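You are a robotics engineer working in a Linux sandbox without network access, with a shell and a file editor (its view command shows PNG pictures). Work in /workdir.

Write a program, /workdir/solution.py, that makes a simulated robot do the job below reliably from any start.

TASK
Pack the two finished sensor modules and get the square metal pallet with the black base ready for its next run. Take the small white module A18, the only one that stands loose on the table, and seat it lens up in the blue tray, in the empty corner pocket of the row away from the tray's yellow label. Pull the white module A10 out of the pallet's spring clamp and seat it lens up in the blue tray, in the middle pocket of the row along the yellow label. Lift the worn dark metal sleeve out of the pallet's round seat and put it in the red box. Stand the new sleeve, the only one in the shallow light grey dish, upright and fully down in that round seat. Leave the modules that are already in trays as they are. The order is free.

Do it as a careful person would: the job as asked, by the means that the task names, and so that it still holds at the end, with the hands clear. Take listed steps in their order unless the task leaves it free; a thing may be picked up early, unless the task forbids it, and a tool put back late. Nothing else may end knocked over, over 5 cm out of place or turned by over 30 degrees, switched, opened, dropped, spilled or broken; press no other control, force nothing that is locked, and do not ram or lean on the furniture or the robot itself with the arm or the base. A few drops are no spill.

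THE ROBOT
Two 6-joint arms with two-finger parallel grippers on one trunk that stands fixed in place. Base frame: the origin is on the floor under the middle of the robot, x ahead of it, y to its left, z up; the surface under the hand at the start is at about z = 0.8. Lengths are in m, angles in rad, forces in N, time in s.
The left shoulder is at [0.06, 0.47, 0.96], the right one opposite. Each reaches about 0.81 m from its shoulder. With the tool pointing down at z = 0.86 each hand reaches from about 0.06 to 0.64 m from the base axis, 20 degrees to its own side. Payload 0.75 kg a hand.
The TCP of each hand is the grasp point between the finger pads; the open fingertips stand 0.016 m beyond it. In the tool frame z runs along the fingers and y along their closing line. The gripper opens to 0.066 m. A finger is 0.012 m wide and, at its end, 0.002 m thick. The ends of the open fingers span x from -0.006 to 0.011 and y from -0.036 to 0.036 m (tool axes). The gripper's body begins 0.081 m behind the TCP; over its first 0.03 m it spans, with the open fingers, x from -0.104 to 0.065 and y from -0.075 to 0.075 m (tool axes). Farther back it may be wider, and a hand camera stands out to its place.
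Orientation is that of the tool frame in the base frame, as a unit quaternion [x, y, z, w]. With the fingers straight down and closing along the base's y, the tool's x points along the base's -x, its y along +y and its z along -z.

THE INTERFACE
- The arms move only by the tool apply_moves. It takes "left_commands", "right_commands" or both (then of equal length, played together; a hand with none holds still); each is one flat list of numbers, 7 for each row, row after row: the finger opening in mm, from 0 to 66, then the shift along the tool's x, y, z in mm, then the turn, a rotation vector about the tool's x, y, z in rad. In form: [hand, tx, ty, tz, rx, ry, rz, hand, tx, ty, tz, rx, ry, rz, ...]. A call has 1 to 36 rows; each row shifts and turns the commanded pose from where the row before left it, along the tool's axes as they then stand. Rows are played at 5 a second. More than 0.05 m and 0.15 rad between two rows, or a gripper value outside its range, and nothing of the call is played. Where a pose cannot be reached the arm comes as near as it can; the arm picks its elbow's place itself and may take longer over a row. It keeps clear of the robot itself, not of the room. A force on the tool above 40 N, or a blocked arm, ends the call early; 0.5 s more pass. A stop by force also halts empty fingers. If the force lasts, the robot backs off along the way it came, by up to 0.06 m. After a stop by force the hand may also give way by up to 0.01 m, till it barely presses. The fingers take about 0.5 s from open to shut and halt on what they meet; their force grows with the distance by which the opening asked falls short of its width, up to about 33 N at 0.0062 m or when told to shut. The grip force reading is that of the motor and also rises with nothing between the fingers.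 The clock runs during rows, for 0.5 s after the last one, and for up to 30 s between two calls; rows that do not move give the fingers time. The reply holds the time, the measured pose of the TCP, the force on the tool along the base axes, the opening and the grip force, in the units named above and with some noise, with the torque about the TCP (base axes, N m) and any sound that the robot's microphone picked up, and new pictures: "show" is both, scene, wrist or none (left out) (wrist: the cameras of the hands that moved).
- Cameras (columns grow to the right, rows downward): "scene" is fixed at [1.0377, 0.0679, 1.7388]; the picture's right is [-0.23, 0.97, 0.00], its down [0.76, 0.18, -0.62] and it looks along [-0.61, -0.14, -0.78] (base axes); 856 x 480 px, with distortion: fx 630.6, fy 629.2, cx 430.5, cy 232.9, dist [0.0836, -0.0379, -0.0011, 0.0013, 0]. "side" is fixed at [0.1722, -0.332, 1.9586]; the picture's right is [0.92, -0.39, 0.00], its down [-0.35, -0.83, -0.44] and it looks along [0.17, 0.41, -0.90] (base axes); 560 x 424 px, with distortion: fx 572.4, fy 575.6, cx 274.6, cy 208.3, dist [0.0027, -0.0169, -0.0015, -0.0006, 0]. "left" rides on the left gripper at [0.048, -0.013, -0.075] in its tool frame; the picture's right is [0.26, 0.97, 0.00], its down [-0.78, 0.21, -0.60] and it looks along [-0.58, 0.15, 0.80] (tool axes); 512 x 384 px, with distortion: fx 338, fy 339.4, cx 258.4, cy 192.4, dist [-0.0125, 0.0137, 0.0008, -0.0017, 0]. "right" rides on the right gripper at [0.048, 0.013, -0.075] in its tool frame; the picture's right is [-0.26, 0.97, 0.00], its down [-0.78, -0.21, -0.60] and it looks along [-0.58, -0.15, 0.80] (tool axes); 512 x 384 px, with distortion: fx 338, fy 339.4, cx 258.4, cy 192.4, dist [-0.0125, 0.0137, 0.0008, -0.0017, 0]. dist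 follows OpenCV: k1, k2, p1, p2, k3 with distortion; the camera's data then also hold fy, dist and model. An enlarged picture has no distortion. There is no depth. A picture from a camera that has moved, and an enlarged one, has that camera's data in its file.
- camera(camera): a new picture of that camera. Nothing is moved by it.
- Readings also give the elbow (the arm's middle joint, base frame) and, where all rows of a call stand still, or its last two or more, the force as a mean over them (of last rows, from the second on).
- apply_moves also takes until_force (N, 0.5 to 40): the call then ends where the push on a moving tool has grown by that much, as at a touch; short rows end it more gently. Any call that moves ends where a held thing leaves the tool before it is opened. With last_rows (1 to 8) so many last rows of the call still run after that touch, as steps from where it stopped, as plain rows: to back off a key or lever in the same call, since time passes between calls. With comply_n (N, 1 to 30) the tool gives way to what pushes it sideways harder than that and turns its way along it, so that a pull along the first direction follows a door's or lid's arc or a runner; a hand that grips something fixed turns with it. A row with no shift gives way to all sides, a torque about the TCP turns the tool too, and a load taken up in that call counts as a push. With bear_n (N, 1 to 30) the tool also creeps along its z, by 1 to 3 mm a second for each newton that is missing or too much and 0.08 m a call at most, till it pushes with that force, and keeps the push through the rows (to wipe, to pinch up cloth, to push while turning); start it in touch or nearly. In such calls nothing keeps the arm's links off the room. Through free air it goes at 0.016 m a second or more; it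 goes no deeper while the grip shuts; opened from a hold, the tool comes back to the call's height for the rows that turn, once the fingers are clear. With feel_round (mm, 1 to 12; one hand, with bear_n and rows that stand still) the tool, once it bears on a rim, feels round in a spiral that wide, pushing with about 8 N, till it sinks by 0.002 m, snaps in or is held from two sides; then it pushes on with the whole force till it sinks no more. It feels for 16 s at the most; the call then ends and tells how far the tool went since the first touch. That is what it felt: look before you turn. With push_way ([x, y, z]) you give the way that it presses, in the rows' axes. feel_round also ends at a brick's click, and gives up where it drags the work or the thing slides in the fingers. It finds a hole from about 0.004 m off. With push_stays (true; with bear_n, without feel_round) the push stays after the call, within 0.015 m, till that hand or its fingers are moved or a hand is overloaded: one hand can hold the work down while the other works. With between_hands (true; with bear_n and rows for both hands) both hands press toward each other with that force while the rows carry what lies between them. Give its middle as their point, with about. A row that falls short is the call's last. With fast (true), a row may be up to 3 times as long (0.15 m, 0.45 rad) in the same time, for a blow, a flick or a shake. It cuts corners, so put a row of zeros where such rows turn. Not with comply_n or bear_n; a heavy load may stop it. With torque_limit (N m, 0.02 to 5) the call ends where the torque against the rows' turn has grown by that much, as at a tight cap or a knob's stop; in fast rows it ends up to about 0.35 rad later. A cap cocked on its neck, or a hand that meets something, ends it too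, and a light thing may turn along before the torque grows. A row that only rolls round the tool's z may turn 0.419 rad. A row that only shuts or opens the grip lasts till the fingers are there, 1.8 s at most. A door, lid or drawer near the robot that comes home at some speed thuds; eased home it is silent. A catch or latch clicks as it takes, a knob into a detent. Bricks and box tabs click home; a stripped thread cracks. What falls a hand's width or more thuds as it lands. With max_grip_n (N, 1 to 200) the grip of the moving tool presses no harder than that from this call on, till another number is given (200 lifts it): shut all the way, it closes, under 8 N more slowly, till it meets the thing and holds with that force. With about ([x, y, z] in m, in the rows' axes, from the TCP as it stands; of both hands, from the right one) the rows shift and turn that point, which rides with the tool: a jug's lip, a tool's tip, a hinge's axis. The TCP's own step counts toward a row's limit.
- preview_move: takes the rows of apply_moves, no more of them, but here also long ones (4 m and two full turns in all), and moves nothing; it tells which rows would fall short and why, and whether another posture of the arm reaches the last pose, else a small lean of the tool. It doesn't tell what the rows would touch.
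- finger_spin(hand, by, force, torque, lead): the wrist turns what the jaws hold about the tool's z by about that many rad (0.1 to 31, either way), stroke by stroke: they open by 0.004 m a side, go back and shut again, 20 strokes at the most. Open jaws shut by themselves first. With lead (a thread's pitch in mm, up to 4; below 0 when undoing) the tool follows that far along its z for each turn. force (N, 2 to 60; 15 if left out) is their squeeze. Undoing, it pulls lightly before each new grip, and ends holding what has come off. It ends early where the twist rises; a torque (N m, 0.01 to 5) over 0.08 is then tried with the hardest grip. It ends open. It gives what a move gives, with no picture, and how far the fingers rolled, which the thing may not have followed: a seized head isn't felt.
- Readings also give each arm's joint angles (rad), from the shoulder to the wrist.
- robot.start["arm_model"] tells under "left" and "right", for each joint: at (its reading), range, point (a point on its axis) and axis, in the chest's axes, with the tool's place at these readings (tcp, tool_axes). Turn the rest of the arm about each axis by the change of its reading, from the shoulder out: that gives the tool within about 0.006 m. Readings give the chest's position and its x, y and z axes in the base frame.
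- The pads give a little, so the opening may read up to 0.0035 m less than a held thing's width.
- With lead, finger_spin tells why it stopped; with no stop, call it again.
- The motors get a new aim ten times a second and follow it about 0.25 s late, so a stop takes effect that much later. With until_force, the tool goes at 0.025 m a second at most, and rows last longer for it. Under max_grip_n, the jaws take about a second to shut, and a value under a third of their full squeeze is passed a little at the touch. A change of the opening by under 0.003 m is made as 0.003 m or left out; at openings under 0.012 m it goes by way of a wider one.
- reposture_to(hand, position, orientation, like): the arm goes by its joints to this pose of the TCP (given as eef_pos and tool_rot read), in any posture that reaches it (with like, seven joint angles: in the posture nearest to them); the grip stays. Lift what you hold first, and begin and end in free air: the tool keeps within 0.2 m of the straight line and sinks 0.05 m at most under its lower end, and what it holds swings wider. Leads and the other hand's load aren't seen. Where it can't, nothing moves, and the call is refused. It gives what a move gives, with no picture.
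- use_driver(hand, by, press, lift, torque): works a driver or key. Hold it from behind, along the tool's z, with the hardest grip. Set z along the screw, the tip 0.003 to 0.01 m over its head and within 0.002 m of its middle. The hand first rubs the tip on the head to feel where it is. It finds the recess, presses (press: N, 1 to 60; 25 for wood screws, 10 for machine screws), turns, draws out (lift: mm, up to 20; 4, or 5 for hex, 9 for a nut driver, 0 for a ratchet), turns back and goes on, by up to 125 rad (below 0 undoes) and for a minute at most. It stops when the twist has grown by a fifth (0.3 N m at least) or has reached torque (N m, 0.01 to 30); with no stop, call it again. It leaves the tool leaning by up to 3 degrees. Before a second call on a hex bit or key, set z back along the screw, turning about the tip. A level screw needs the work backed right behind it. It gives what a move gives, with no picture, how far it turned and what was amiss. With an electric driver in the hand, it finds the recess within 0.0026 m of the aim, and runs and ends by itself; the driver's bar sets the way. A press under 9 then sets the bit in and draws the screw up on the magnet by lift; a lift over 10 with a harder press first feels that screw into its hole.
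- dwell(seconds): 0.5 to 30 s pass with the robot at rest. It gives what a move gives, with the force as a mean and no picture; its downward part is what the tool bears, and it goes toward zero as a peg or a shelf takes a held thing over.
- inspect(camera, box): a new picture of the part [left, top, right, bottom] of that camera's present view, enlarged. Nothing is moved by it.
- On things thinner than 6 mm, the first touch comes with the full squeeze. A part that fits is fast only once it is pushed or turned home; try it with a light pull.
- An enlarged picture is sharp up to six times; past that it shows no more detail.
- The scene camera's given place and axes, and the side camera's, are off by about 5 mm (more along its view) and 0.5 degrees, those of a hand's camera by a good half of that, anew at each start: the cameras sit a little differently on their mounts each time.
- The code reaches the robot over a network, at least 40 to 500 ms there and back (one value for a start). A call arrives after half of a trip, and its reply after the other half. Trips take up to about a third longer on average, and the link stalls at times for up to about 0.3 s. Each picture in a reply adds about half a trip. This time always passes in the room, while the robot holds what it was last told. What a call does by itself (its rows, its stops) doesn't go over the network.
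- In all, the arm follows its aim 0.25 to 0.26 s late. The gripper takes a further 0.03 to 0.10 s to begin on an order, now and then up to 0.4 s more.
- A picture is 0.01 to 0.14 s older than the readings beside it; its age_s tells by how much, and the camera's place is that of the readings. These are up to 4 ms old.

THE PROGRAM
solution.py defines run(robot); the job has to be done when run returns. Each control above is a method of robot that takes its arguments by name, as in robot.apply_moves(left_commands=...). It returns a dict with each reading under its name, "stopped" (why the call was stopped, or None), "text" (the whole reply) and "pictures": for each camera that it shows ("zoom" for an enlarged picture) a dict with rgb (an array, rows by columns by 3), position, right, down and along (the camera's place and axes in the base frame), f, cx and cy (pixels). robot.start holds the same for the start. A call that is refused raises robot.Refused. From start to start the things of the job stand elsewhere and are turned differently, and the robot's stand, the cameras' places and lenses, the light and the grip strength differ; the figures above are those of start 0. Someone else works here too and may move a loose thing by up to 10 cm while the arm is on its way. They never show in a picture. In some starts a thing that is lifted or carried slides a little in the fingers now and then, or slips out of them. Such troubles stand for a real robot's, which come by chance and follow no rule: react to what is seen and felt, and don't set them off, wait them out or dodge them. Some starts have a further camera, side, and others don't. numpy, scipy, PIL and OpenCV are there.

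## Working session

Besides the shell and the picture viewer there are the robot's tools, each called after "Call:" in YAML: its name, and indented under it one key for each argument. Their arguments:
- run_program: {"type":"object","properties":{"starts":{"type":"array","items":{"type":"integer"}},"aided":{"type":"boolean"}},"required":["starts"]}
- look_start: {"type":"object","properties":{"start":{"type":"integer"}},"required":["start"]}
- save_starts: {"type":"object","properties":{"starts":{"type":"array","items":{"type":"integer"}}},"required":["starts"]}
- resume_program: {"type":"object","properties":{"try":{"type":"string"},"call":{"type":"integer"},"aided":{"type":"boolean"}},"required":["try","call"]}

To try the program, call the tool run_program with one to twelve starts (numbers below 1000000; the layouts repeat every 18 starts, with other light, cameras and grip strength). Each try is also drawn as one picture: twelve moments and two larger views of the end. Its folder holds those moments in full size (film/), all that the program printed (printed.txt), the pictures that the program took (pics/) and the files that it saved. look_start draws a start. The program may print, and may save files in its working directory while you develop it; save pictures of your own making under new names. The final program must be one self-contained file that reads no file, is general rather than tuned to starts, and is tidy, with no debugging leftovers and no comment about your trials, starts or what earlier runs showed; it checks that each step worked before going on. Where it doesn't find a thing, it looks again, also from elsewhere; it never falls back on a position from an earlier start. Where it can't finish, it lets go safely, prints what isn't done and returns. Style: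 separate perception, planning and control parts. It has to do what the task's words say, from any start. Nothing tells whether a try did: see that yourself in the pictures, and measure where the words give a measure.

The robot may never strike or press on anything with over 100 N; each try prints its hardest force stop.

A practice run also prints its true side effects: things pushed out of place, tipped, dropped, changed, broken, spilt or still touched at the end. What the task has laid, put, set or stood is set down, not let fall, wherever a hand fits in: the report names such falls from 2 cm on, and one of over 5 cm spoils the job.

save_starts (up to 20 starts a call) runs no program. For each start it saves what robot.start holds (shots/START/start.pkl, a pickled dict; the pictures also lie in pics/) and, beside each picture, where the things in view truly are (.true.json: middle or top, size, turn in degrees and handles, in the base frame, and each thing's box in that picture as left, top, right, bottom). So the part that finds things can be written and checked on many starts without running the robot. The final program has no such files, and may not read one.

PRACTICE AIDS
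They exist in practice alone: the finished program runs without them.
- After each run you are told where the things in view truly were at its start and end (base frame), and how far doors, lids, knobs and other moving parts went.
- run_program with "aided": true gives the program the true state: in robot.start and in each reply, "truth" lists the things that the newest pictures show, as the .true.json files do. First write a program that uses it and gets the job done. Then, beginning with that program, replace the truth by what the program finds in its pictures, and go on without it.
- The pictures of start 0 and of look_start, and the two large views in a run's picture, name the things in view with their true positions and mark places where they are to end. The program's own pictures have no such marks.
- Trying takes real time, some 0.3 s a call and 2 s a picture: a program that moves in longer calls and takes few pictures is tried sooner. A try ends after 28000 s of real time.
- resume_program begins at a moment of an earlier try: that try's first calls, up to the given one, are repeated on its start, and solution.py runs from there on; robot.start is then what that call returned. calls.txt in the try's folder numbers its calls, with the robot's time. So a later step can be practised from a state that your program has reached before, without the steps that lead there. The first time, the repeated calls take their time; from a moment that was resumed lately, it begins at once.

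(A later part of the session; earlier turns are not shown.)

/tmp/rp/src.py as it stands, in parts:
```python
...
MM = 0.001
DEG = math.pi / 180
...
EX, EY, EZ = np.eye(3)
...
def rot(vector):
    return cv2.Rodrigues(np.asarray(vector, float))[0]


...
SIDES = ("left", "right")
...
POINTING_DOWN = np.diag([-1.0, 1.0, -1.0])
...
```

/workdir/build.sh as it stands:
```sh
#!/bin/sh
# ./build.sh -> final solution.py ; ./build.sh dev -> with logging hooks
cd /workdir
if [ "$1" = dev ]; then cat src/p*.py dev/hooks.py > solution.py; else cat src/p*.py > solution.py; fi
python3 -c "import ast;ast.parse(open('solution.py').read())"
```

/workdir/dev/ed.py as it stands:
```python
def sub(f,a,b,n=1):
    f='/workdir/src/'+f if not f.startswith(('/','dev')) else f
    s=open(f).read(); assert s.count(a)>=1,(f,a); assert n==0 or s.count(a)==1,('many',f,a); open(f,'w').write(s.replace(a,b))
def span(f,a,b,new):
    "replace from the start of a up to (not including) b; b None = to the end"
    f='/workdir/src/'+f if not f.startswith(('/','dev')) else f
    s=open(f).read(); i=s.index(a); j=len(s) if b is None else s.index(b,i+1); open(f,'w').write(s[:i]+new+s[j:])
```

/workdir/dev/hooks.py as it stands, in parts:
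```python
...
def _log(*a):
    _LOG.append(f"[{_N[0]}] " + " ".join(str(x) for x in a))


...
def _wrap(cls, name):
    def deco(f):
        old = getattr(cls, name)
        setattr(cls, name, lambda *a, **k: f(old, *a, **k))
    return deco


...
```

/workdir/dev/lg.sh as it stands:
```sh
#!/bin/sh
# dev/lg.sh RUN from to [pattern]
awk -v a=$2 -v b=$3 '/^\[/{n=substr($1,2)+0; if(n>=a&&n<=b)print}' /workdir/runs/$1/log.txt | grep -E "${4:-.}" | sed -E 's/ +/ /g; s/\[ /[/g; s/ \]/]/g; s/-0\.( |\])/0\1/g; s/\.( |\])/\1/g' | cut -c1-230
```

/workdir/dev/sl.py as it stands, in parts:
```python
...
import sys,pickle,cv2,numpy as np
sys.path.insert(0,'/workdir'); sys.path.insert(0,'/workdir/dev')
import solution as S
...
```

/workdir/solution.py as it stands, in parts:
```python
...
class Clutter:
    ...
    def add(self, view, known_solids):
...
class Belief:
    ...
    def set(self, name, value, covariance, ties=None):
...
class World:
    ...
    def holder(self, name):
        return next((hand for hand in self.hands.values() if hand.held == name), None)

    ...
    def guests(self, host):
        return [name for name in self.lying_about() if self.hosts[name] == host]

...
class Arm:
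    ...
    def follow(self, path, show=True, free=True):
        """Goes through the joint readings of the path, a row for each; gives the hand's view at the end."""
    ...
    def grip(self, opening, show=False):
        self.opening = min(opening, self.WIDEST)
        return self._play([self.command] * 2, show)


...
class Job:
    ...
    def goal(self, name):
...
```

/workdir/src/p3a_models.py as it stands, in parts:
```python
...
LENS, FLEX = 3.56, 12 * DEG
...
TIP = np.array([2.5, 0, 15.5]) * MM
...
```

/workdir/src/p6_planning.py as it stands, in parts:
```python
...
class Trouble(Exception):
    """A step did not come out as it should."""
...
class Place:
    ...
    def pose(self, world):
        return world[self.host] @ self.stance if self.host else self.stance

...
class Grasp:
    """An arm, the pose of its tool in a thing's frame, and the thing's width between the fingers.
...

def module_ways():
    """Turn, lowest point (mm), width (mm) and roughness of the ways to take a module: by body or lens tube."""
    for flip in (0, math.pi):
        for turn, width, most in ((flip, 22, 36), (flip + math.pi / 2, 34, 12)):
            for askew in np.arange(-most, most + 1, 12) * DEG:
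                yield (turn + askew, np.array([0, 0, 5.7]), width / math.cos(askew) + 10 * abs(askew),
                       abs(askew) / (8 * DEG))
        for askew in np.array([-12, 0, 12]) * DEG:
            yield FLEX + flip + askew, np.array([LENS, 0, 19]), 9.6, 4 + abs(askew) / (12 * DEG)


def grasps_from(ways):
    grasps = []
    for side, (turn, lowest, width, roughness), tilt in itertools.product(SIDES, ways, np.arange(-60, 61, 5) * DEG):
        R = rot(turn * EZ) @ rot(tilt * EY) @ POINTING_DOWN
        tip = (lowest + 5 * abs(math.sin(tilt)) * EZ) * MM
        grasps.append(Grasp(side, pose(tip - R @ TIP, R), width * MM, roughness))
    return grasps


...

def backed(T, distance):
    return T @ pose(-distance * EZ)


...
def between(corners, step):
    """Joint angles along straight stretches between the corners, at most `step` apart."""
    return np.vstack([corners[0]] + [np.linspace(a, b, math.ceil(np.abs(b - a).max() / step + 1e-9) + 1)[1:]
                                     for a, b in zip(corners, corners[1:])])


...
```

View /workdir/v/a.png

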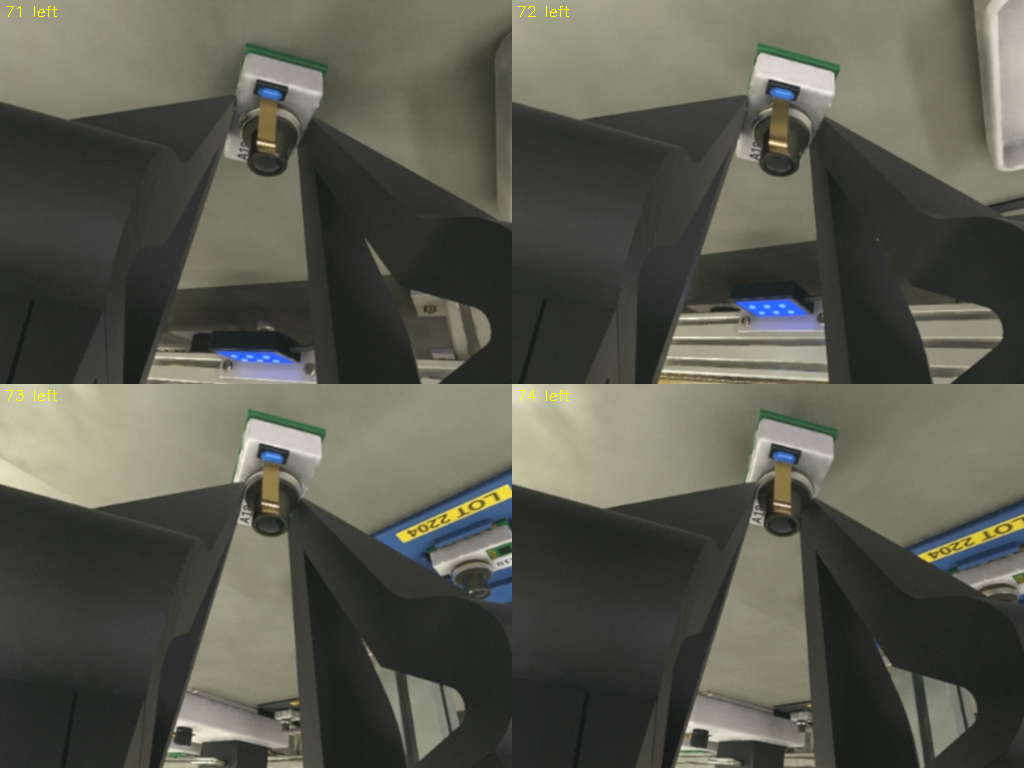

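```bash
cd /workdir && dev/lg.sh 017_start60 40 58 "PLAN|HOLD|held|bend|STEER|PRINT" | cut -c1-150;  dev/lg.sh 017_start60 118 162 "PLAN|HOLD|held|bend|STEER|PRINT|PUT" | cut -c1-140
```

```text
[40] bend 1.69 dq [13 72 45 -2 -113 19] miss [-2.3 0.9 -1.8 -1.6 -3.1 0.5] mm [0.2 1.6 -0.2]
[40] STEER 1 miss [-0.2 1.1 0]
[41] bend 1.75 dq [1 49 53 -5 -106 4] miss [-3.3 0.4 1.7 1.7 -2.1 -6.1] mm [0.9 0.4 0.6]
[41] STEER 1 miss [0.8 0.2 0.6]
[42] bend 1.77 dq [-1 31 28 -3 -60 0] miss [-2.4 3.9 -5.6 3.2 -0.1 -1.9] mm [-0.8 1.6 0]
[43] bend 1.78 dq [-2 2 -3 6 -3 -2] miss [-2.6 0.7 -1 1.5 3.2 -1.7] mm [0.8 0.2 0]
[43] STEER 2 miss [0.5 0.2 -0.1]
[44] HOLD A10 n 193 mid [3.3 0.1 11.1] axis [0.2 0 -57.3]
[45] bend 1.73 dq [0 -59 -53 0 111 -1] miss [-1.4 -2.1 -4 -2.3 1.5 -2.8] mm [0 1.5 -1.9]
[45] held A10 still 0.61 slid 0.62 [0 -0.1 -0.2 -0.7 -0.1 0] true [-13 198 100] tilt 0
[45] PLAN A10 left w 33 tilt 0 r 0.0 to tray [289.6 -15.1 804.7] yaw -90
[46] bend 0.87 dq [-206 627 -863 1 235 -211] miss [-0.1 -13.3 11.2 -0.7 -6.6 -1.6] mm [0.4 -0.4 -3.9]
[46] held A10 still 0.59 slid 0.59 [0 -0.1 -0.2 -0.6 0 -0.1] true [-1 -1 52] tilt 1
[47] bend 0.90 dq [4 18 41 -4 -65 5] miss [-0.9 -5.6 6 1.2 -1.8 -1.6] mm [0.5 -0.6 -1.3]
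[47] held A10 still 0.61 slid 0.60 [0 0.1 0 0.1 0 -0.1] true [0 -1 29] tilt 0
[47] STEER 1 miss [0.4 -0.6 -1.2]
[48] bend 0.91 dq [0 7 16 0 -24 -2] miss [-2 -3.1 1.2 0.6 2 0.3] mm [1 0.1 -1.4]
[48] held A10 still 0.63 slid 0.62 [0 0.1 0 0.4 0 0] true [1 0 19] tilt 0
[49] bend 0.90 dq [-2 -2 -1 0 4 1] miss [-1.7 -0.5 5.4 0.2 -3.1 -4.2] mm [1.2 -0.4 1.3]
[49] held A10 still 0.61 slid 0.61 [0 0.1 0 0.5 0 0.1] true [1 -1 21] tilt 0
[50] bend 0.91 dq [-2 -2 7 0 -4 -4] miss [-1.1 -1.8 2.3 -2.9 0.5 -4.3] mm [1.3 0 -0.3]
[50] held A10 still 0.62 slid 0.61 [0 0.1 0 0.4 0.1 0] true [1 0 20] tilt 0
[51] bend 0.91 dq [-1 -1 2 -2 1 -4] miss [3.2 0.4 -10.7 -1.2 7.5 4.8] mm [-2.1 0.8 -2.9]
[51] held A10 still 0.60 slid 0.60 [0 0 0 -0.3 0.1 0] true [-2 1 18] tilt 1
[52] bend 0.90 dq [3 1 -11 -1 8 5] miss [1.7 5.5 -19.7 0.7 10.1 0.8] mm [-2.3 2.4 -2.7]
[52] held A10 still 0.60 slid 0.60 [0 0 0.1 -0.2 0 0] true [-2 3 18] tilt 1
[53] bend 0.90 dq [1 6 -20 1 10 1] miss [-1.5 2.4 4.5 -2.4 -2.5 0.5] mm [1.6 -0.4 2.6]
[53] held A10 still 0.61 slid 0.61 [0 0.1 0 -0.1 0 0] true [2 -1 23] tilt 0
[54] bend 0.90 dq [-1 2 4 -3 -2 0] miss [1.3 2 -2.6 -0.3 -5.9 0.1] mm [-1.3 1.2 0.3]
[54] held A10 still 0.60 slid 0.61 [0 -0.1 0 -0.7 0 -0.1] true [-1 1 21] tilt 1
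[54] PRINT the left hand does not settle
[55] bend 0.85 dq [0 -46 -52 0 98 0] miss [0.8 -7.2 -3.5 -1.6 5.8 3.5] mm [-0.3 0.3 -4.9]
[55] PLAN A10 left w 33 tilt 0 r 0.0 to tray [289.6 -15.1 804.8] yaw 90
[57] bend 0.89 dq [-12 -13 31 6 -32 3129] miss [0.4 -3.8 4.3 -0.7 -4.6 -0.9] mm [-0.1 0 -0.8]
[57] held A10 still 0.58 slid 0.58 [0 -0.1 0 -0.7 0.1 -0.2] true [1 0 53] tilt 0
[58] bend 0.92 dq [-2 23 38 0 -66 -1] miss [-2.1 4.6 0.2 -2.5 -3.1 -1.4] mm [1.4 0.7 2.5]
[58] held A10 still 0.58 slid 0.58 [0 -0.1 0 -0.6 0.1 -0.1] true [2 0 32] tilt 1
[119] bend 1.10 dq [-39 981 -571 -31 -444 -152] miss [-1 3.3 1.4 -1.4 -2 1.1] mm [0.5 0.6 2.1]
[120] bend 1.11 dq [1 69 6 -6 -61 0] miss [1.1 4.3 0.3 -4.2 -4.2 4.2] mm [-0.3 0.4 2.2]
[120] STEER 1 miss [-0.5 0.3 2.3]
[121] bend 1.14 dq [4 49 34 -8 -79 8] miss [-0.9 -3.6 0.8 0.4 1.1 -1.1] mm [0.3 0.3 -1.6]
[121] STEER 1 miss [0.8 0.2 -1.5]
[122] bend 1.16 dq [0 21 21 -3 -45 1] miss [0.6 0.2 -1.7 -2.9 -5 0.5] mm [-1.3 0.9 -0.4]
[123] bend 1.17 dq [2 -1 0 -6 -6 3] miss [1.6 -0.2 1.3 -1.9 -1.1 3.4] mm [-0.1 -0.5 0.2]
[123] STEER 2 miss [-0.1 -0.6 0.1]
[124] HOLD new n 67 mid [2.7 0.1 15.9] axis [0.2 0.1 -57.3]
[125] bend 1.12 dq [0 -49 -38 0 87 0] miss [0.5 -2.1 3.3 1 -2.7 3.5] mm [0 -0.5 -0.1]
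[125] held new still 0.57 slid 0.68 [-0.2 0.2 1.2 -0.6 -1.8 0] SLID true [174 42 4] tilt 0
[125] PLAN new left w 14 tilt 2 r 0.0 to pallet [333.2 195.2 846.4] yaw -0
[126] bend 1.58 dq [-297 -385 463 -18 -34 -286] miss [1.3 -1.1 8 -5.5 1.2 2] mm [2.3 -1.6 1.7]
[126] held new still 0.61 slid 0.61 [-0.1 0.1 0.3 0.4 -0.2 0] true [5 -1 53] tilt 2
[127] bend 1.64 dq [-8 24 59 -2 -89 4] miss [-4.2 -4.7 4.3 -1.3 -0.2 -2.8] mm [2.1 0.5 -0.7]
[127] held new still 0.50 slid 0.50 [0 0.2 -0.4 1.4 1.2 -0.1] true [2 0 27] tilt 2
[127] STEER 1 miss [2.3 0.6 -0.8]
[128] bend 1.65 dq [-5 10 18 -1 -30 -6] miss [0.8 -3.6 2.2 -1.1 2 1.5] mm [0.5 -0.7 -0.9]
[128] held new still 0.59 slid 0.64 [-2.8 2.1 1.2 6 6.8 0] true [1 -1 17] tilt 2
[129] bend 1.65 dq [1 -4 4 0 0 0] miss [0.6 -2.9 0.6 -0.2 1.1 1.6] mm [0 -0.3 -1]
[129] held new still 0.61 slid 0.67 [-1.8 1.4 0.5 4.4 4.9 0] true [0 -1 17] tilt 2
[129] STEER 2 miss [-0.1 -0.2 -1]
[130] bend 1.66 dq [0 9 11 1 -22 -1] miss [1.5 8.2 2.2 0.8 -0.8 -2.7] mm [0.4 -1.5 3.8]
[130] held new still 0.59 slid 0.53 [-0.4 0.5 0.6 1.1 1.1 0] true [1 -2 15] tilt 2
[131] bend 1.66 dq [1 12 5 1 -8 -3] miss [0.9 13.2 0.8 1 -0.2 -3.5] mm [0.6 -1.4 5.4]
[131] held new still 0.55 slid 0.64 [0.4 -0.1 1 -1 -1 0] true [0 -2 15] tilt 3
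[132] bend 1.64 dq [0 -19 -22 3 54 -5] miss [1.6 9.2 -1.5 -4.5 -3.2 0.2] mm [-0.3 0.5 3.2]
[132] held new still 0.38 slid 0.59 [0.1 -0.2 2.2 -2.3 -2.6 0] SLID true [0 0 32] tilt 2
[133] bend 1.59 dq [3 50 -54 -8 68 3] miss [1.8 0.7 2.2 1 -3.9 2] mm [-0.6 -0.7 0.9]
[133] held new still 0.52 slid 0.53 [-0.1 0.1 0.6 0 -0.6 0] true [-1 -1 28] tilt 2
[133] STEER 2 miss [-0.9 -0.6 1.2]
[134] bend 1.60 dq [2 15 18 1 -35 2] miss [-2.6 2.2 1 1.5 -2.1 -4.7] mm [0.6 0.4 1.2]
[134] held new still 0.60 slid 0.52 [-1.3 0.9 0 3.1 4 -0.1] true [1 0 18] tilt 2
[135] bend 1.60 dq [-4 2 2 3 -3 -6] miss [-0.3 0.7 -3.3 2.3 -1.2 -6.2] mm [-1.2 0.7 -0.5]
[135] held new still 0.58 slid 0.59 [-0.2 0 0.7 -0.3 -0.4 0] true [-1 1 16] tilt 2
[136] bend 1.61 dq [-1 0 -2 3 -3 -7] miss [-0.3 0.6 2.7 -3.5 2.9 5.4] mm [1.6 -0.6 0.8]
[136] held new still 0.56 slid 0.54 [0.1 0 -0.8 0.8 1.3 0] true [2 -1 18] tilt 1
[137] bend 1.61 dq [0 1 3 -3 3 4] miss [4.5 2.6 -1.7 -2.7 1.4 4.3] mm [-1 -0.8 0.6]
[137] held new still 0.61 slid 0.66 [-1.2 1.1 0.1 3.5 3.8 -0.1] true [-1 -1 17] tilt 1
[138] bend 1.61 dq [4 3 -1 -2 1 3] miss [4 -0.8 -0.2 -2.2 -2.2 3.4] mm [-1.3 -0.4 -0.4]
[138] held new still 0.64 slid 0.65 [-0.3 0.2 0.7 0.3 -0.2 0] true [-1 0 16] tilt 2
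[139] bend 1.61 dq [4 -1 -1 -2 -2 3] miss [0.8 -0.3 0.3 -1.4 -1.3 0.8] mm [-0.2 0.1 0]
[139] held new still 0.64 slid 0.65 [-1.1 0.9 0.1 3 3.5 -0.1] true [0 0 17] tilt 1
[139] STEER 6 miss [-0.2 0 0]
[140] bend 1.62 dq [1 11 10 -1 -23 0] miss [0.8 9.6 2.3 -0.6 -5.2 -2.7] mm [0.3 -0.6 4.4]
[140] held new still 0.48 slid 0.65 [-1.3 0.9 1 0.9 2 0] SLID true [0 -1 15] tilt 5
[141] bend 1.65 dq [-6 -4 33 14 -58 -17] miss [2.5 19.8 -1.6 -2.2 -7.8 -0.3] mm [-0.7 -0.2 7.4]
[141] held new still 0.62 slid 0.63 [-0.7 0.3 0.4 0.6 1.2 0.1] true [0 -1 15] tilt 7
[142] bend 1.62 dq [2 -10 -29 -2 50 0] miss [1.8 1.1 -3.9 -2 6.2 2.2] mm [-0.3 -0.2 -0.6]
[142] held new still 0.18 slid 0.46 [1.5 -1.4 1.1 -5 -5.5 0] SLID true [1 -2 25] tilt 7
[142] STEER 1 miss [1.5 -1.9 0]
[143] bend 1.52 dq [7 100 -106 -10 140 11] miss [-2 -0.8 4.2 2.7 -3.8 2.1] mm [0.7 -0.3 0.8]
[143] held new still 0.48 slid 0.45 [-1.9 1.7 -2.7 5.7 6.7 -0.1] true [2 -1 17] tilt 1
[144] bend 1.52 dq [-2 -1 5 2 -5 2] miss [-1.2 -0.4 4.4 2 -3.9 0.4] mm [0.6 -0.4 1]
[144] held new still 0.47 slid 0.50 [-2.3 2 -2.1 6.5 7.4 -0.1] true [2 -1 17] tilt 1
[145] bend 1.52 dq [-1 -1 5 2 -4 0] miss [-0.4 -0.3 0.3 0.2 1.6 0.3] mm [0.4 -0.2 -0.1]
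[145] held new still 0.49 slid 0.56 [-2.1 1.7 -0.2 5.6 5.9 -0.1] true [2 -1 16] tilt 1
[145] STEER 3 miss [0.4 -0.2 -0.1]
[146] bend 1.53 dq [0 12 9 0 -19 1] miss [-0.7 11.9 6.8 0.1 -13.5 0.9] mm [0.7 -0.4 6.7]
[146] held new still 0.51 slid 0.56 [-2.2 1.9 0.1 5.5 6 -0.1] true [2 -1 15] tilt 0
[147] bend 1.53 dq [0 16 8 0 -19 1] miss [-0.4 17.3 1.2 -0.1 -6.7 1.4] mm [0.6 -0.4 7.4]
[147] held new still 0.52 slid 0.51 [-2.2 2.2 -1.1 5.4 6.4 -0.1] true [2 -1 15] tilt 2
[148] bend 1.51 dq [-1 -15 -18 0 44 0] miss [3.2 0.8 -3.5 -0.9 7.8 -0.2] mm [-0.5 -1 -0.7]
[148] held new still 0.44 slid 0.50 [-2.6 2.3 -0.6 5.4 6.6 -0.1] SLID true [0 -1 26] tilt 1
[149] bend 1.63 dq [-5 -91 120 17 -173 -18] miss [0.2 -1.6 -0.7 1.6 1 -3.6] mm [-0.4 -0.1 -0.8]
[149] held new still 0.23 slid 0.47 [2.6 -2.3 1.7 -6.5 -7 -0.1] SLID true [1 -2 27] tilt 9
[150] bend 1.49 dq [5 103 -141 -9 205 4] miss [-2.5 -0.9 2.6 1.6 -3.7 -1.4] mm [0.6 0.4 0.4]
[150] held new still 0.49 slid 0.49 [0 0 -0.1 0.1 0 0] true [1 0 27] tilt 1
[150] STEER 3 miss [0.4 0.5 0.6]
[151] bend 1.51 dq [-1 12 18 2 -33 0] miss [-0.8 2.1 1.8 1.8 -0.5 0.4] mm [0.5 -0.5 1.3]
[151] held new still 0.51 slid 0.55 [-1.4 1.1 -0.8 3.1 4 0] true [1 0 18] tilt 1
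[152] bend 1.51 dq [-1 2 2 2 -1 0] miss [0.8 -1.8 1.5 1.8 -1.3 -2.1] mm [-0.4 -0.5 -0.3]
[152] held new still 0.58 slid 0.61 [-1.1 0.8 0.2 2.4 2.9 0] true [0 0 16] tilt 1
[152] STEER 2 miss [-0.3 -0.5 -0.3]
[153] bend 1.52 dq [1 10 10 1 -22 -1] miss [0.2 3.6 1.8 1.2 -2.7 -1.4] mm [0.1 -0.5 1.9]
[153] held new still 0.52 slid 0.62 [-0.8 0.7 0.2 2 2.3 0.1] true [0 0 12] tilt 0
[154] bend 1.52 dq [0 8 4 1 -8 -1] miss [-0.3 7.9 3 1.6 -6.1 -1.2] mm [0.3 -0.6 4]
[154] held new still 0.50 slid 0.59 [-0.8 0.7 0.4 2 2.3 0.1] true [0 0 11] tilt 0
[156] bend 1.40 dq [0 -42 -114 0 156 0] miss [0.5 -1.6 2.4 -0.8 -2.7 2.1] mm [0 -0.1 0]
[156] PUT new [0.7 0 0 -0.1 0.6 0] true [0 0 11] tilt 0 play [-1.8 -22.1 2.8 -1.6 -6.6 -2.1 2.5 19.9 7.2 1.4 2.5 2.4 -42.4 17.8] err [-0.7 0
[157] bend 1.68 dq [354 -798 279 43 364 462] miss [0 5.5 1.7 -1.7 2 -5.7] mm [0 0.3 1.7]
```

```bash
cd /workdir && cat dev/ed.py && python3 - <<'E'
import sys
sys.path.insert(0,'/workdir/dev')
from ed import *
sub('p6_planning.py','''def grasps_from(ways):
    grasps = []
    for side, (turn, lowest, width, roughness), tilt in itertools.product(SIDES, ways, np.arange(-60, 61, 5) * DEG):
        R = rot(turn * EZ) @ rot(tilt * EY) @ POINTING_DOWN
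        tip = (lowest + 5 * abs(math.sin(tilt)) * EZ) * MM
''','''def grasps_from(ways):
    """Each way at every tilt. On the thin lens tube the pads reach past its axis, lest it squirt out."""
    grasps = []
    for side, (turn, lowest, width, roughness), tilt in itertools.product(SIDES, ways, np.arange(-60, 61, 5) * DEG):
        R = rot(turn * EZ) @ rot(tilt * EY) @ POINTING_DOWN
        beyond = 5 * R[:, 2] * (1, 1, 0) * (lowest[0] == LENS)
        tip = (lowest + beyond + 5 * abs(math.sin(tilt)) * EZ) * MM
''')
E
cat dev/cov4.py; cat dev/pl5.py
```

```text
def sub(f,a,b,n=1):
    f='/workdir/src/'+f if not f.startswith(('/','dev')) else f
    s=open(f).read(); assert s.count(a)>=1,(f,a); assert n==0 or s.count(a)==1,('many',f,a); open(f,'w').write(s.replace(a,b))
def span(f,a,b,new):
    "replace from the start of a up to (not including) b; b None = to the end"
    f='/workdir/src/'+f if not f.startswith(('/','dev')) else f
    s=open(f).read(); i=s.index(a); j=len(s) if b is None else s.index(b,i+1); open(f,'w').write(s[:i]+new+s[j:])
from pl1 import *
R=pickle.load(open(f'/tmp/c3_{sys.argv[1]}.pkl','rb'))
if sys.argv[1]=='1': R+=[(7,standing(.651,.010,-100*DEG),{'now.3':99})]
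else: R+=[(8,standing(.596,-.082,-140*DEG),{'now.3':99})]
last=None
for i,T,o in R:
    if o.get('now.3',0)<99: continue
    if i!=last: w,v=truth_world(i); P=Planner(w); w.belief.values['A10']=w['tray']@POCKETS[-1,0]; last=i
    w.belief.values['A18']=T; t0=time.time(); r=P.haul('A18'); s=''
    if r:
        E=r[1]@inverse(r[0].pose); w.belief.values['A18']=E; pl=P.carriage('A18',Place('tray',POCKETS[1,-1],.004,.0015))
        s='%s r%.0f t%.0f -> %s %.0f %s'%(r[0].side[0],r[0].roughness,math.degrees(math.asin(r[0].pose[2,0])),((E-T)[:2,3]*1000).round().astype(int),wrap(yaw_of(E)-yaw_of(T))/DEG,'ok' if pl else 'NO')
    print(i,(T[:2,3]*1000).round().astype(int),s,'%.0fs'%(time.time()-t0),end=' | ',flush=True)
from pl1 import *
GO={'worn':Place("box", pose(.003*EZ), leeway=12 * MM),'A10':Place("tray", POCKETS[-1, 0], 4 * MM, 1.5 * MM),'A18':Place("tray", POCKETS[1,-1], 4 * MM, 1.5 * MM),'new':Place("pallet", SEAT, 4.2 * MM, 1.3 * MM)}
def plan(w,P,name):
    goal=GO[name]; o=name+':'; tot=0
    for k in range(3):
        try: g,pl=P.carriage(name,goal)
        except Trouble as e: return o+' FAIL',99
        r=Room(w,g.side,g.width+.013,w.hulls(name),name,1,.013)
        c=[min(20,float(P._awkwardness(g.side,X@g.pose))+P._tightness(r,X,g)) for X in (w[name],pl.pose(w))]
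        o+=' %s%.0f%s%+.0f(%.0f,%.0f)'%(g.side[0],g.width*1000,'~%.0f'%g.roughness*int(g.roughness>.1),math.degrees(math.asin(g.pose[2,0])),*c); tot+=sum(c)+g.roughness+6*(k>0)
        w.belief.values[name]=pl.pose(w)
        if goal.holds(w,name): break
    return o,tot
if __name__=='__main__':
  for i in range(int(sys.argv[1]),18,2):
    w,v=truth_world(i); P=Planner(w); t0=time.time(); a=plan(w,P,'worn')[0]; keep=dict(w.belief.values); res=[]
    for order in (('A10','A18'),):
        w.belief.values.update(keep); r=[plan(w,P,n) for n in order]; res.append((' '.join(x[0] for x in r),sum(x[1] for x in r)))
    print('%2d'%i,a,plan(w,P,'new')[0],'|',res[0][0],'=%.0f'%res[0][1],'%.0fs'%(time.time()-t0),flush=True)
```

```bash
cd /workdir && python3 - <<'E'
import sys
sys.path.insert(0,'/workdir/dev')
from ed import *
span('p6_planning.py','def module_ways():','def backed(','''def grasps_from(ways, overreach=0):
    """Grasps by either arm at every tilt, for ways given as turn, lowest point (mm), width (mm) and roughness.

    A tilted pad reaches past that point by the overreach, so that a thin round part cannot squirt out.
    """
    grasps = []
    for side, (turn, lowest, width, roughness), tilt in itertools.product(SIDES, ways, np.arange(-60, 61, 5) * DEG):
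        R = rot(turn * EZ) @ rot(tilt * EY) @ POINTING_DOWN
        tip = (lowest + overreach * R[:, 2] * (1, 1, 0) + 5 * abs(math.sin(tilt)) * EZ) * MM
        grasps.append(Grasp(side, pose(tip - R @ TIP, R), width * MM, roughness))
    return grasps


def module_grasps():
    """A module is taken by its body, whose sides the fingers may meet askew, or by its lens tube."""
    body, tube = [], []
    for flip in (0, math.pi):
        for turn, width, most in ((flip, 22, 36), (flip + math.pi / 2, 34, 12)):
            body += [(turn + askew, (0, 0, 5.7), width / math.cos(askew) + 10 * abs(askew), abs(askew) / (8 * DEG))
                     for askew in np.arange(-most, most + 1, 12) * DEG]
        tube += [(FLEX + flip + askew * DEG, (LENS, 0, 19), 9.6, 4 + abs(askew) / 12) for askew in (-12, 0, 12)]
    return grasps_from(body) + grasps_from(tube, overreach=5)


MODULE_GRASPS, SLEEVE_GRASPS = module_grasps(), grasps_from([(0, (0, 0, 10), 14.6, 0)])
# A pinch on the lens tube from any side may catch the flex cable, and so is not fit to carry a module high.
PINCHES = grasps_from([(FLEX + turn, (LENS, 0, 19.5), 14.6, 1 + 3 * math.sin(turn) ** 2)
                       for turn in np.arange(0, 360, 10) * DEG], overreach=5)


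''')
E
./build.sh dev; cat dev/pl1.py | head -40; cat dev/cov3.py; cd dev; (python3 cov4.py 0 > /tmp/o0 2>&1 &  python3 cov4.py 1 > /tmp/o1 2>&1; wait); cat /tmp/o0; echo; cat /tmp/o1
```

```text
from lib import *
from t2 import knob
import time
def truth_world(i):
    st=pickle.load(open(f'/workdir/shots/{i}/start.pkl','rb')); w=World(st); th=things(i); k=knob(i)
    if np.isnan(k[0]): k=np.array([.64,th['pallet'][1,3]+.24,0])
    th['post']=standing(*(k+[-.04,-.52,0])[:2])
    for n,kind in dict(pallet=PALLET,tray=TRAY,box=BOX,dish=DISH,post=POST,A18=MODULE,A10=MODULE,A17=MODULE,worn=WORN_SLEEVE,new=NEW_SLEEVE).items():
        w.enter(n,kind,th[n],resting(th[n],.01,5*DEG))
    v=w.view('scene',st['pictures']['scene'])
    for n in ('pallet','tray','box','dish','post'): w.observe(v,n)
    w.aim(v); w.clutter.add(v,w.hulls())
    if 'side' in st['pictures']:
        v2=w.view('side',st['pictures']['side'])
        for n in ('pallet','tray','box','dish','post'): w.observe(v2,n)
        w.aim(v2); w.clutter.add(v2,w.hulls())
    for n in th: w.belief.values[n]=th[n]
    for s in SIDES: w.hands[s].joints=joints_for(s,pose((.26,.38*(1 if s=='left' else -1),1.12),POINTING_DOWN))
    return w,v
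def cmap(w,P,v):
    f,_=overhead(v,(.15,.9),(-.7,.7),TABLE,.002); im=f.rgb[:375,:700,::-1].copy(); c=w.clutter
    up=lambda a:cv2.resize(np.float32(a),(700,375),interpolation=0)
    im[...,1]=np.clip(im[...,1]+up(c.bare)*40,0,255); im[...,2]=np.clip(im[...,2]+up(c.heights)*1800,0,255)
    for s in P._free_spots('new'): cv2.circle(im,tuple(((s.pose(w)[:2,3]-(.15,-.7))/.002).astype(int)[::-1].tolist()),3,(255,0,0),-1)
    return im
if __name__=='__main__':
  for i in range(int(sys.argv[1]),18,int(sys.argv[2])):
    w,v=truth_world(i); P=Planner(w); cv2.imwrite(f'/tmp/cl{i}.png',cmap(w,P,v)); out=[]; t0=time.time()
    for name,goal in (('worn',Place('box',BOX_FLOOR)),('A10',Place('tray',POCKETS[-1,0])),('A18',Place('tray',POCKETS[1,-1])),('new',Place('pallet',SEAT))):
        o=name+':'
        for k in range(3):
            try: g,pl=P.carriage(name,goal)
            except Trouble as e: o+=' FAIL'; break
            T=w[name]@g.pose; U=pl.pose(w)@g.pose; r=Room(w,g.side,g.width+.013,name)
            o+=' %s%.0f t%+.0f s%.0f/%.0f'%(g.side[0],g.width*1000,math.degrees(math.asin(g.pose[2,0])),r.slack(w.joints_for(g.side,T))[1]*1000,r.slack(w.joints_for(g.side,U))[1]*1000)
            w.belief.values[name]=pl.pose(w)
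            if pl.host==goal.host and np.allclose(pl.stance[:3,3],goal.stance[:3,3]): break
            o+=' @(%.2f,%.2f)'%tuple(pl.pose(w)[:2,3])+(pl.host or '')
        out.append(o)
    print(i,' | '.join(out),'spots',len(P._free_spots('new')),'%.0fs'%(time.time()-t0),flush=True)
from pl1 import *
import solution as S
def fam():
    F={}
    F['now']=[g for g in grasps_of(MODULE) if g.roughness<15]
    def mk(ways,tilts):
        out=[]
        for side,(turn,low,width),t in itertools.product(SIDES,ways,tilts):
            R=rot(turn*EZ)@rot(t*EY)@POINTING_DOWN
            tip=(np.array(low)+5*abs(math.sin(t))*EZ)*MM
            out.append(Grasp(side,pose(tip-R@TIP,R),width*MM))
        return out
    F['lens']=mk([(t,(LENS,0,20),16) for t in np.arange(0,360,10)*DEG],np.arange(-60,61,5)*DEG)
    return F
if __name__=='__main__':
  F=fam(); R=[]
  for i in range(int(sys.argv[1]),18,2):
    w,v=truth_world(i); P=Planner(w); T0=w['A18'].copy(); rng=np.random.default_rng(i); k=0
    w.belief.values['A10']=w['tray']@POCKETS[-1,0]
    while k<16:
        a,d=rng.uniform(0,2*np.pi),rng.uniform(.05,.1); T=shifted(T0,(d*np.cos(a),d*np.sin(a),0))
        pts=apply(T,MODULE.corners)
        if min(s.distance(pts*(1,1,0)+(0,0,TABLE+.002)).min() for s in w.hulls('A18'))<.008 or w.clutter.at(w.clutter.heights,T[None,:3,3])[0]>.02: continue
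        k+=1; o={}
        for tag,f,margin,caution in (('now','now',.36,1),('now.3','now',.36,.3),('el','now',.18,.3),('lens','lens',.36,.3),('lensel','lens',.18,.3)):
            S.in_reach=lambda q: within_limits(q,0.02)&(q[...,2]>STRAIGHT_ELBOW+margin)
            best=99
            for side in SIDES:
                gs=[g for g in F[f] if g.side==side]; c=P._awkwardness(side,T@np.array([g.pose for g in gs])); rooms={}
                for j in np.argsort(c):
                    if c[j]>=best: break
                    g=gs[j]; r=rooms.get(g.width) or rooms.setdefault(g.width,Room(w,side,g.width+.013,w.hulls('A18'),'A18',caution,.013))
                    best=min(best,c[j]+P._tightness(r,T,g))
            o[tag]=best
            if tag=='now' and best<12: break
        R.append((i,T,o))
  pickle.dump(R,open(f'/tmp/c3_{sys.argv[1]}.pkl','wb'))
0 [596 -71] r r3 t-60 -> [-70  26] 40 ok 2s | 0 [614 -89]  1s | 0 [663 -33]  0s | 0 [626 -58]  0s | 0 [602 -68] r r3 t-60 -> [-75   0] 40 ok 2s | 8 [624 -68]  1s | 8 [604 -83] r r4 t-60 -> [-50  87] 20 ok 1s | 8 [625 -47]  0s | 16 [647 -19]  0s | 8 [596 -82] r r4 t50 -> [-17  98] 40 ok 1s | 
1 [686  18]  0s | 7 [612 -27] r r4 t-45 -> [-23   9] 20 ok 4s | 7 [693  36]  0s | 7 [623 -37] r r4 t-50 -> [-38 -32] 20 ok 2s | 7 [692  30]  0s | 7 [676  50]  0s | 7 [661  37]  0s | 7 [630 -18] r r3 t-50 -> [-38 -32] -20 ok 4s | 7 [592 126]  1s | 7 [667  75] l r3 t-40 -> [-57 -48] -20 ok 8s | 7 [667  58] l r3 t-45 -> [-4 25] -20 ok 4s | 7 [630 -30] r r4 t-55 -> [-23  -9] -20 ok 4s | 7 [681  22]  0s | 7 [662  21]  0s | 11 [715 -79]  0s | 11 [715 -88]  0s | 11 [ 695 -198] r r3 t40 -> [-94  34] 20 ok 2s | 11 [ 739 -109]  0s | 15 [736 -95]  0s | 15 [697 -78] r r4 t-50 -> [-50 -87] -20 ok 1s | 15 [707 -89] r r3 t-55 -> [-50 -87] -20 ok 1s | 15 [729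 -92]  0s | 17 [ 688 -190]  2s | 7 [651  10]  0s | 
```

```bash
cd /workdir && python3 - <<'E'
import sys
sys.path.insert(0,'/workdir/dev')
from ed import *
span('p6_planning.py','PINCHES = grasps_from(','def backed(','''PINCHES = [pinch for overreach, roughness in ((5, 1), (1, 5)) for pinch in grasps_from(
    [(FLEX + turn, (LENS, 0, 19.5), 14.6, roughness + 3 * math.sin(turn) ** 2) for turn in np.arange(0, 360, 10) * DEG],
    overreach)]


''')
E
cat > dev/faults.py <<'E'


# ---------------------------------------------------------------- fault injection (dev only)
_DONE = set()


def _shove(w, host, dx, dy, dyaw):
    c = w[host][:3, 3]
    M = pose(c + (dx, dy, 0), rot(dyaw * DEG * EZ)) @ pose(-c)
    for n in [host] + w.guests(host):
        w.belief.values[n] = M @ w.belief.values[n]
    _log("FAULT shove", host)


@_wrap(Planner, "carriage")
def _(old, p, name, goal):
    w = p.world
    if "shove" in _FAULT:
        host = goal.host if w.holder(name) else w.hosts[name]
        if host in ("tray", "box", "dish") and host not in _DONE:
            _DONE.add(host)
            a = np.random.default_rng(int(w.hands["left"].joints[0] * 1e6) % 1000).uniform(-1, 1)
            _shove(w, host, *{"tray": (0.06 * a, -0.05, 14 * a), "box": (-0.06 * a, 0.06, 25 * a), "dish": (-0.01, 0.07, 15 * a)}[host])
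    return old(p, name, goal)


@_wrap(Arm, "travel")
def _(old, a, corners, show=True):
    name = a.hand.held
    if name and name in _FAULT and name not in _DONE:
        _DONE.add(name)
        share = np.random.default_rng(int(abs(a.hand.joints[0]) * 1e6) % 1000).uniform(0.05, 1)
        path = between(corners, 0.03)
        k = max(1, int(share * (len(path) - 1)))
        a.follow(list(path[1:k + 1]), show=False)
        _log("FAULT drop", name, "from", a.world[name][:3, 3] * 1000)
        a.grip(a.hand.opening + 0.01)
        a.grip(0, show=True)
        raise Trouble("the held thing left the tool")
    return old(a, corners, show)
E
cat > build.sh <<'E'
#!/bin/sh
# ./build.sh -> final solution.py ; ./build.sh dev [faults] -> with logging hooks
cd /workdir
if [ "$1" = dev ]; then cat src/p*.py dev/hooks.py > solution.py; else cat src/p*.py > solution.py; fi
if [ -n "$2" ]; then echo "_FAULT = '$2'.split()" >> solution.py; cat dev/faults.py >> solution.py; fi
python3 -c "import ast;ast.parse(open('solution.py').read())"
E
./build.sh dev; cd dev; (python3 cov4.py 0 > /tmp/o0 2>&1 &  python3 cov4.py 1 > /tmp/o1 2>&1; wait); cat /tmp/o0 /tmp/o1 | grep -o ok | wc -l; cd ..; ./build.sh dev shove
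```

```text
14
```

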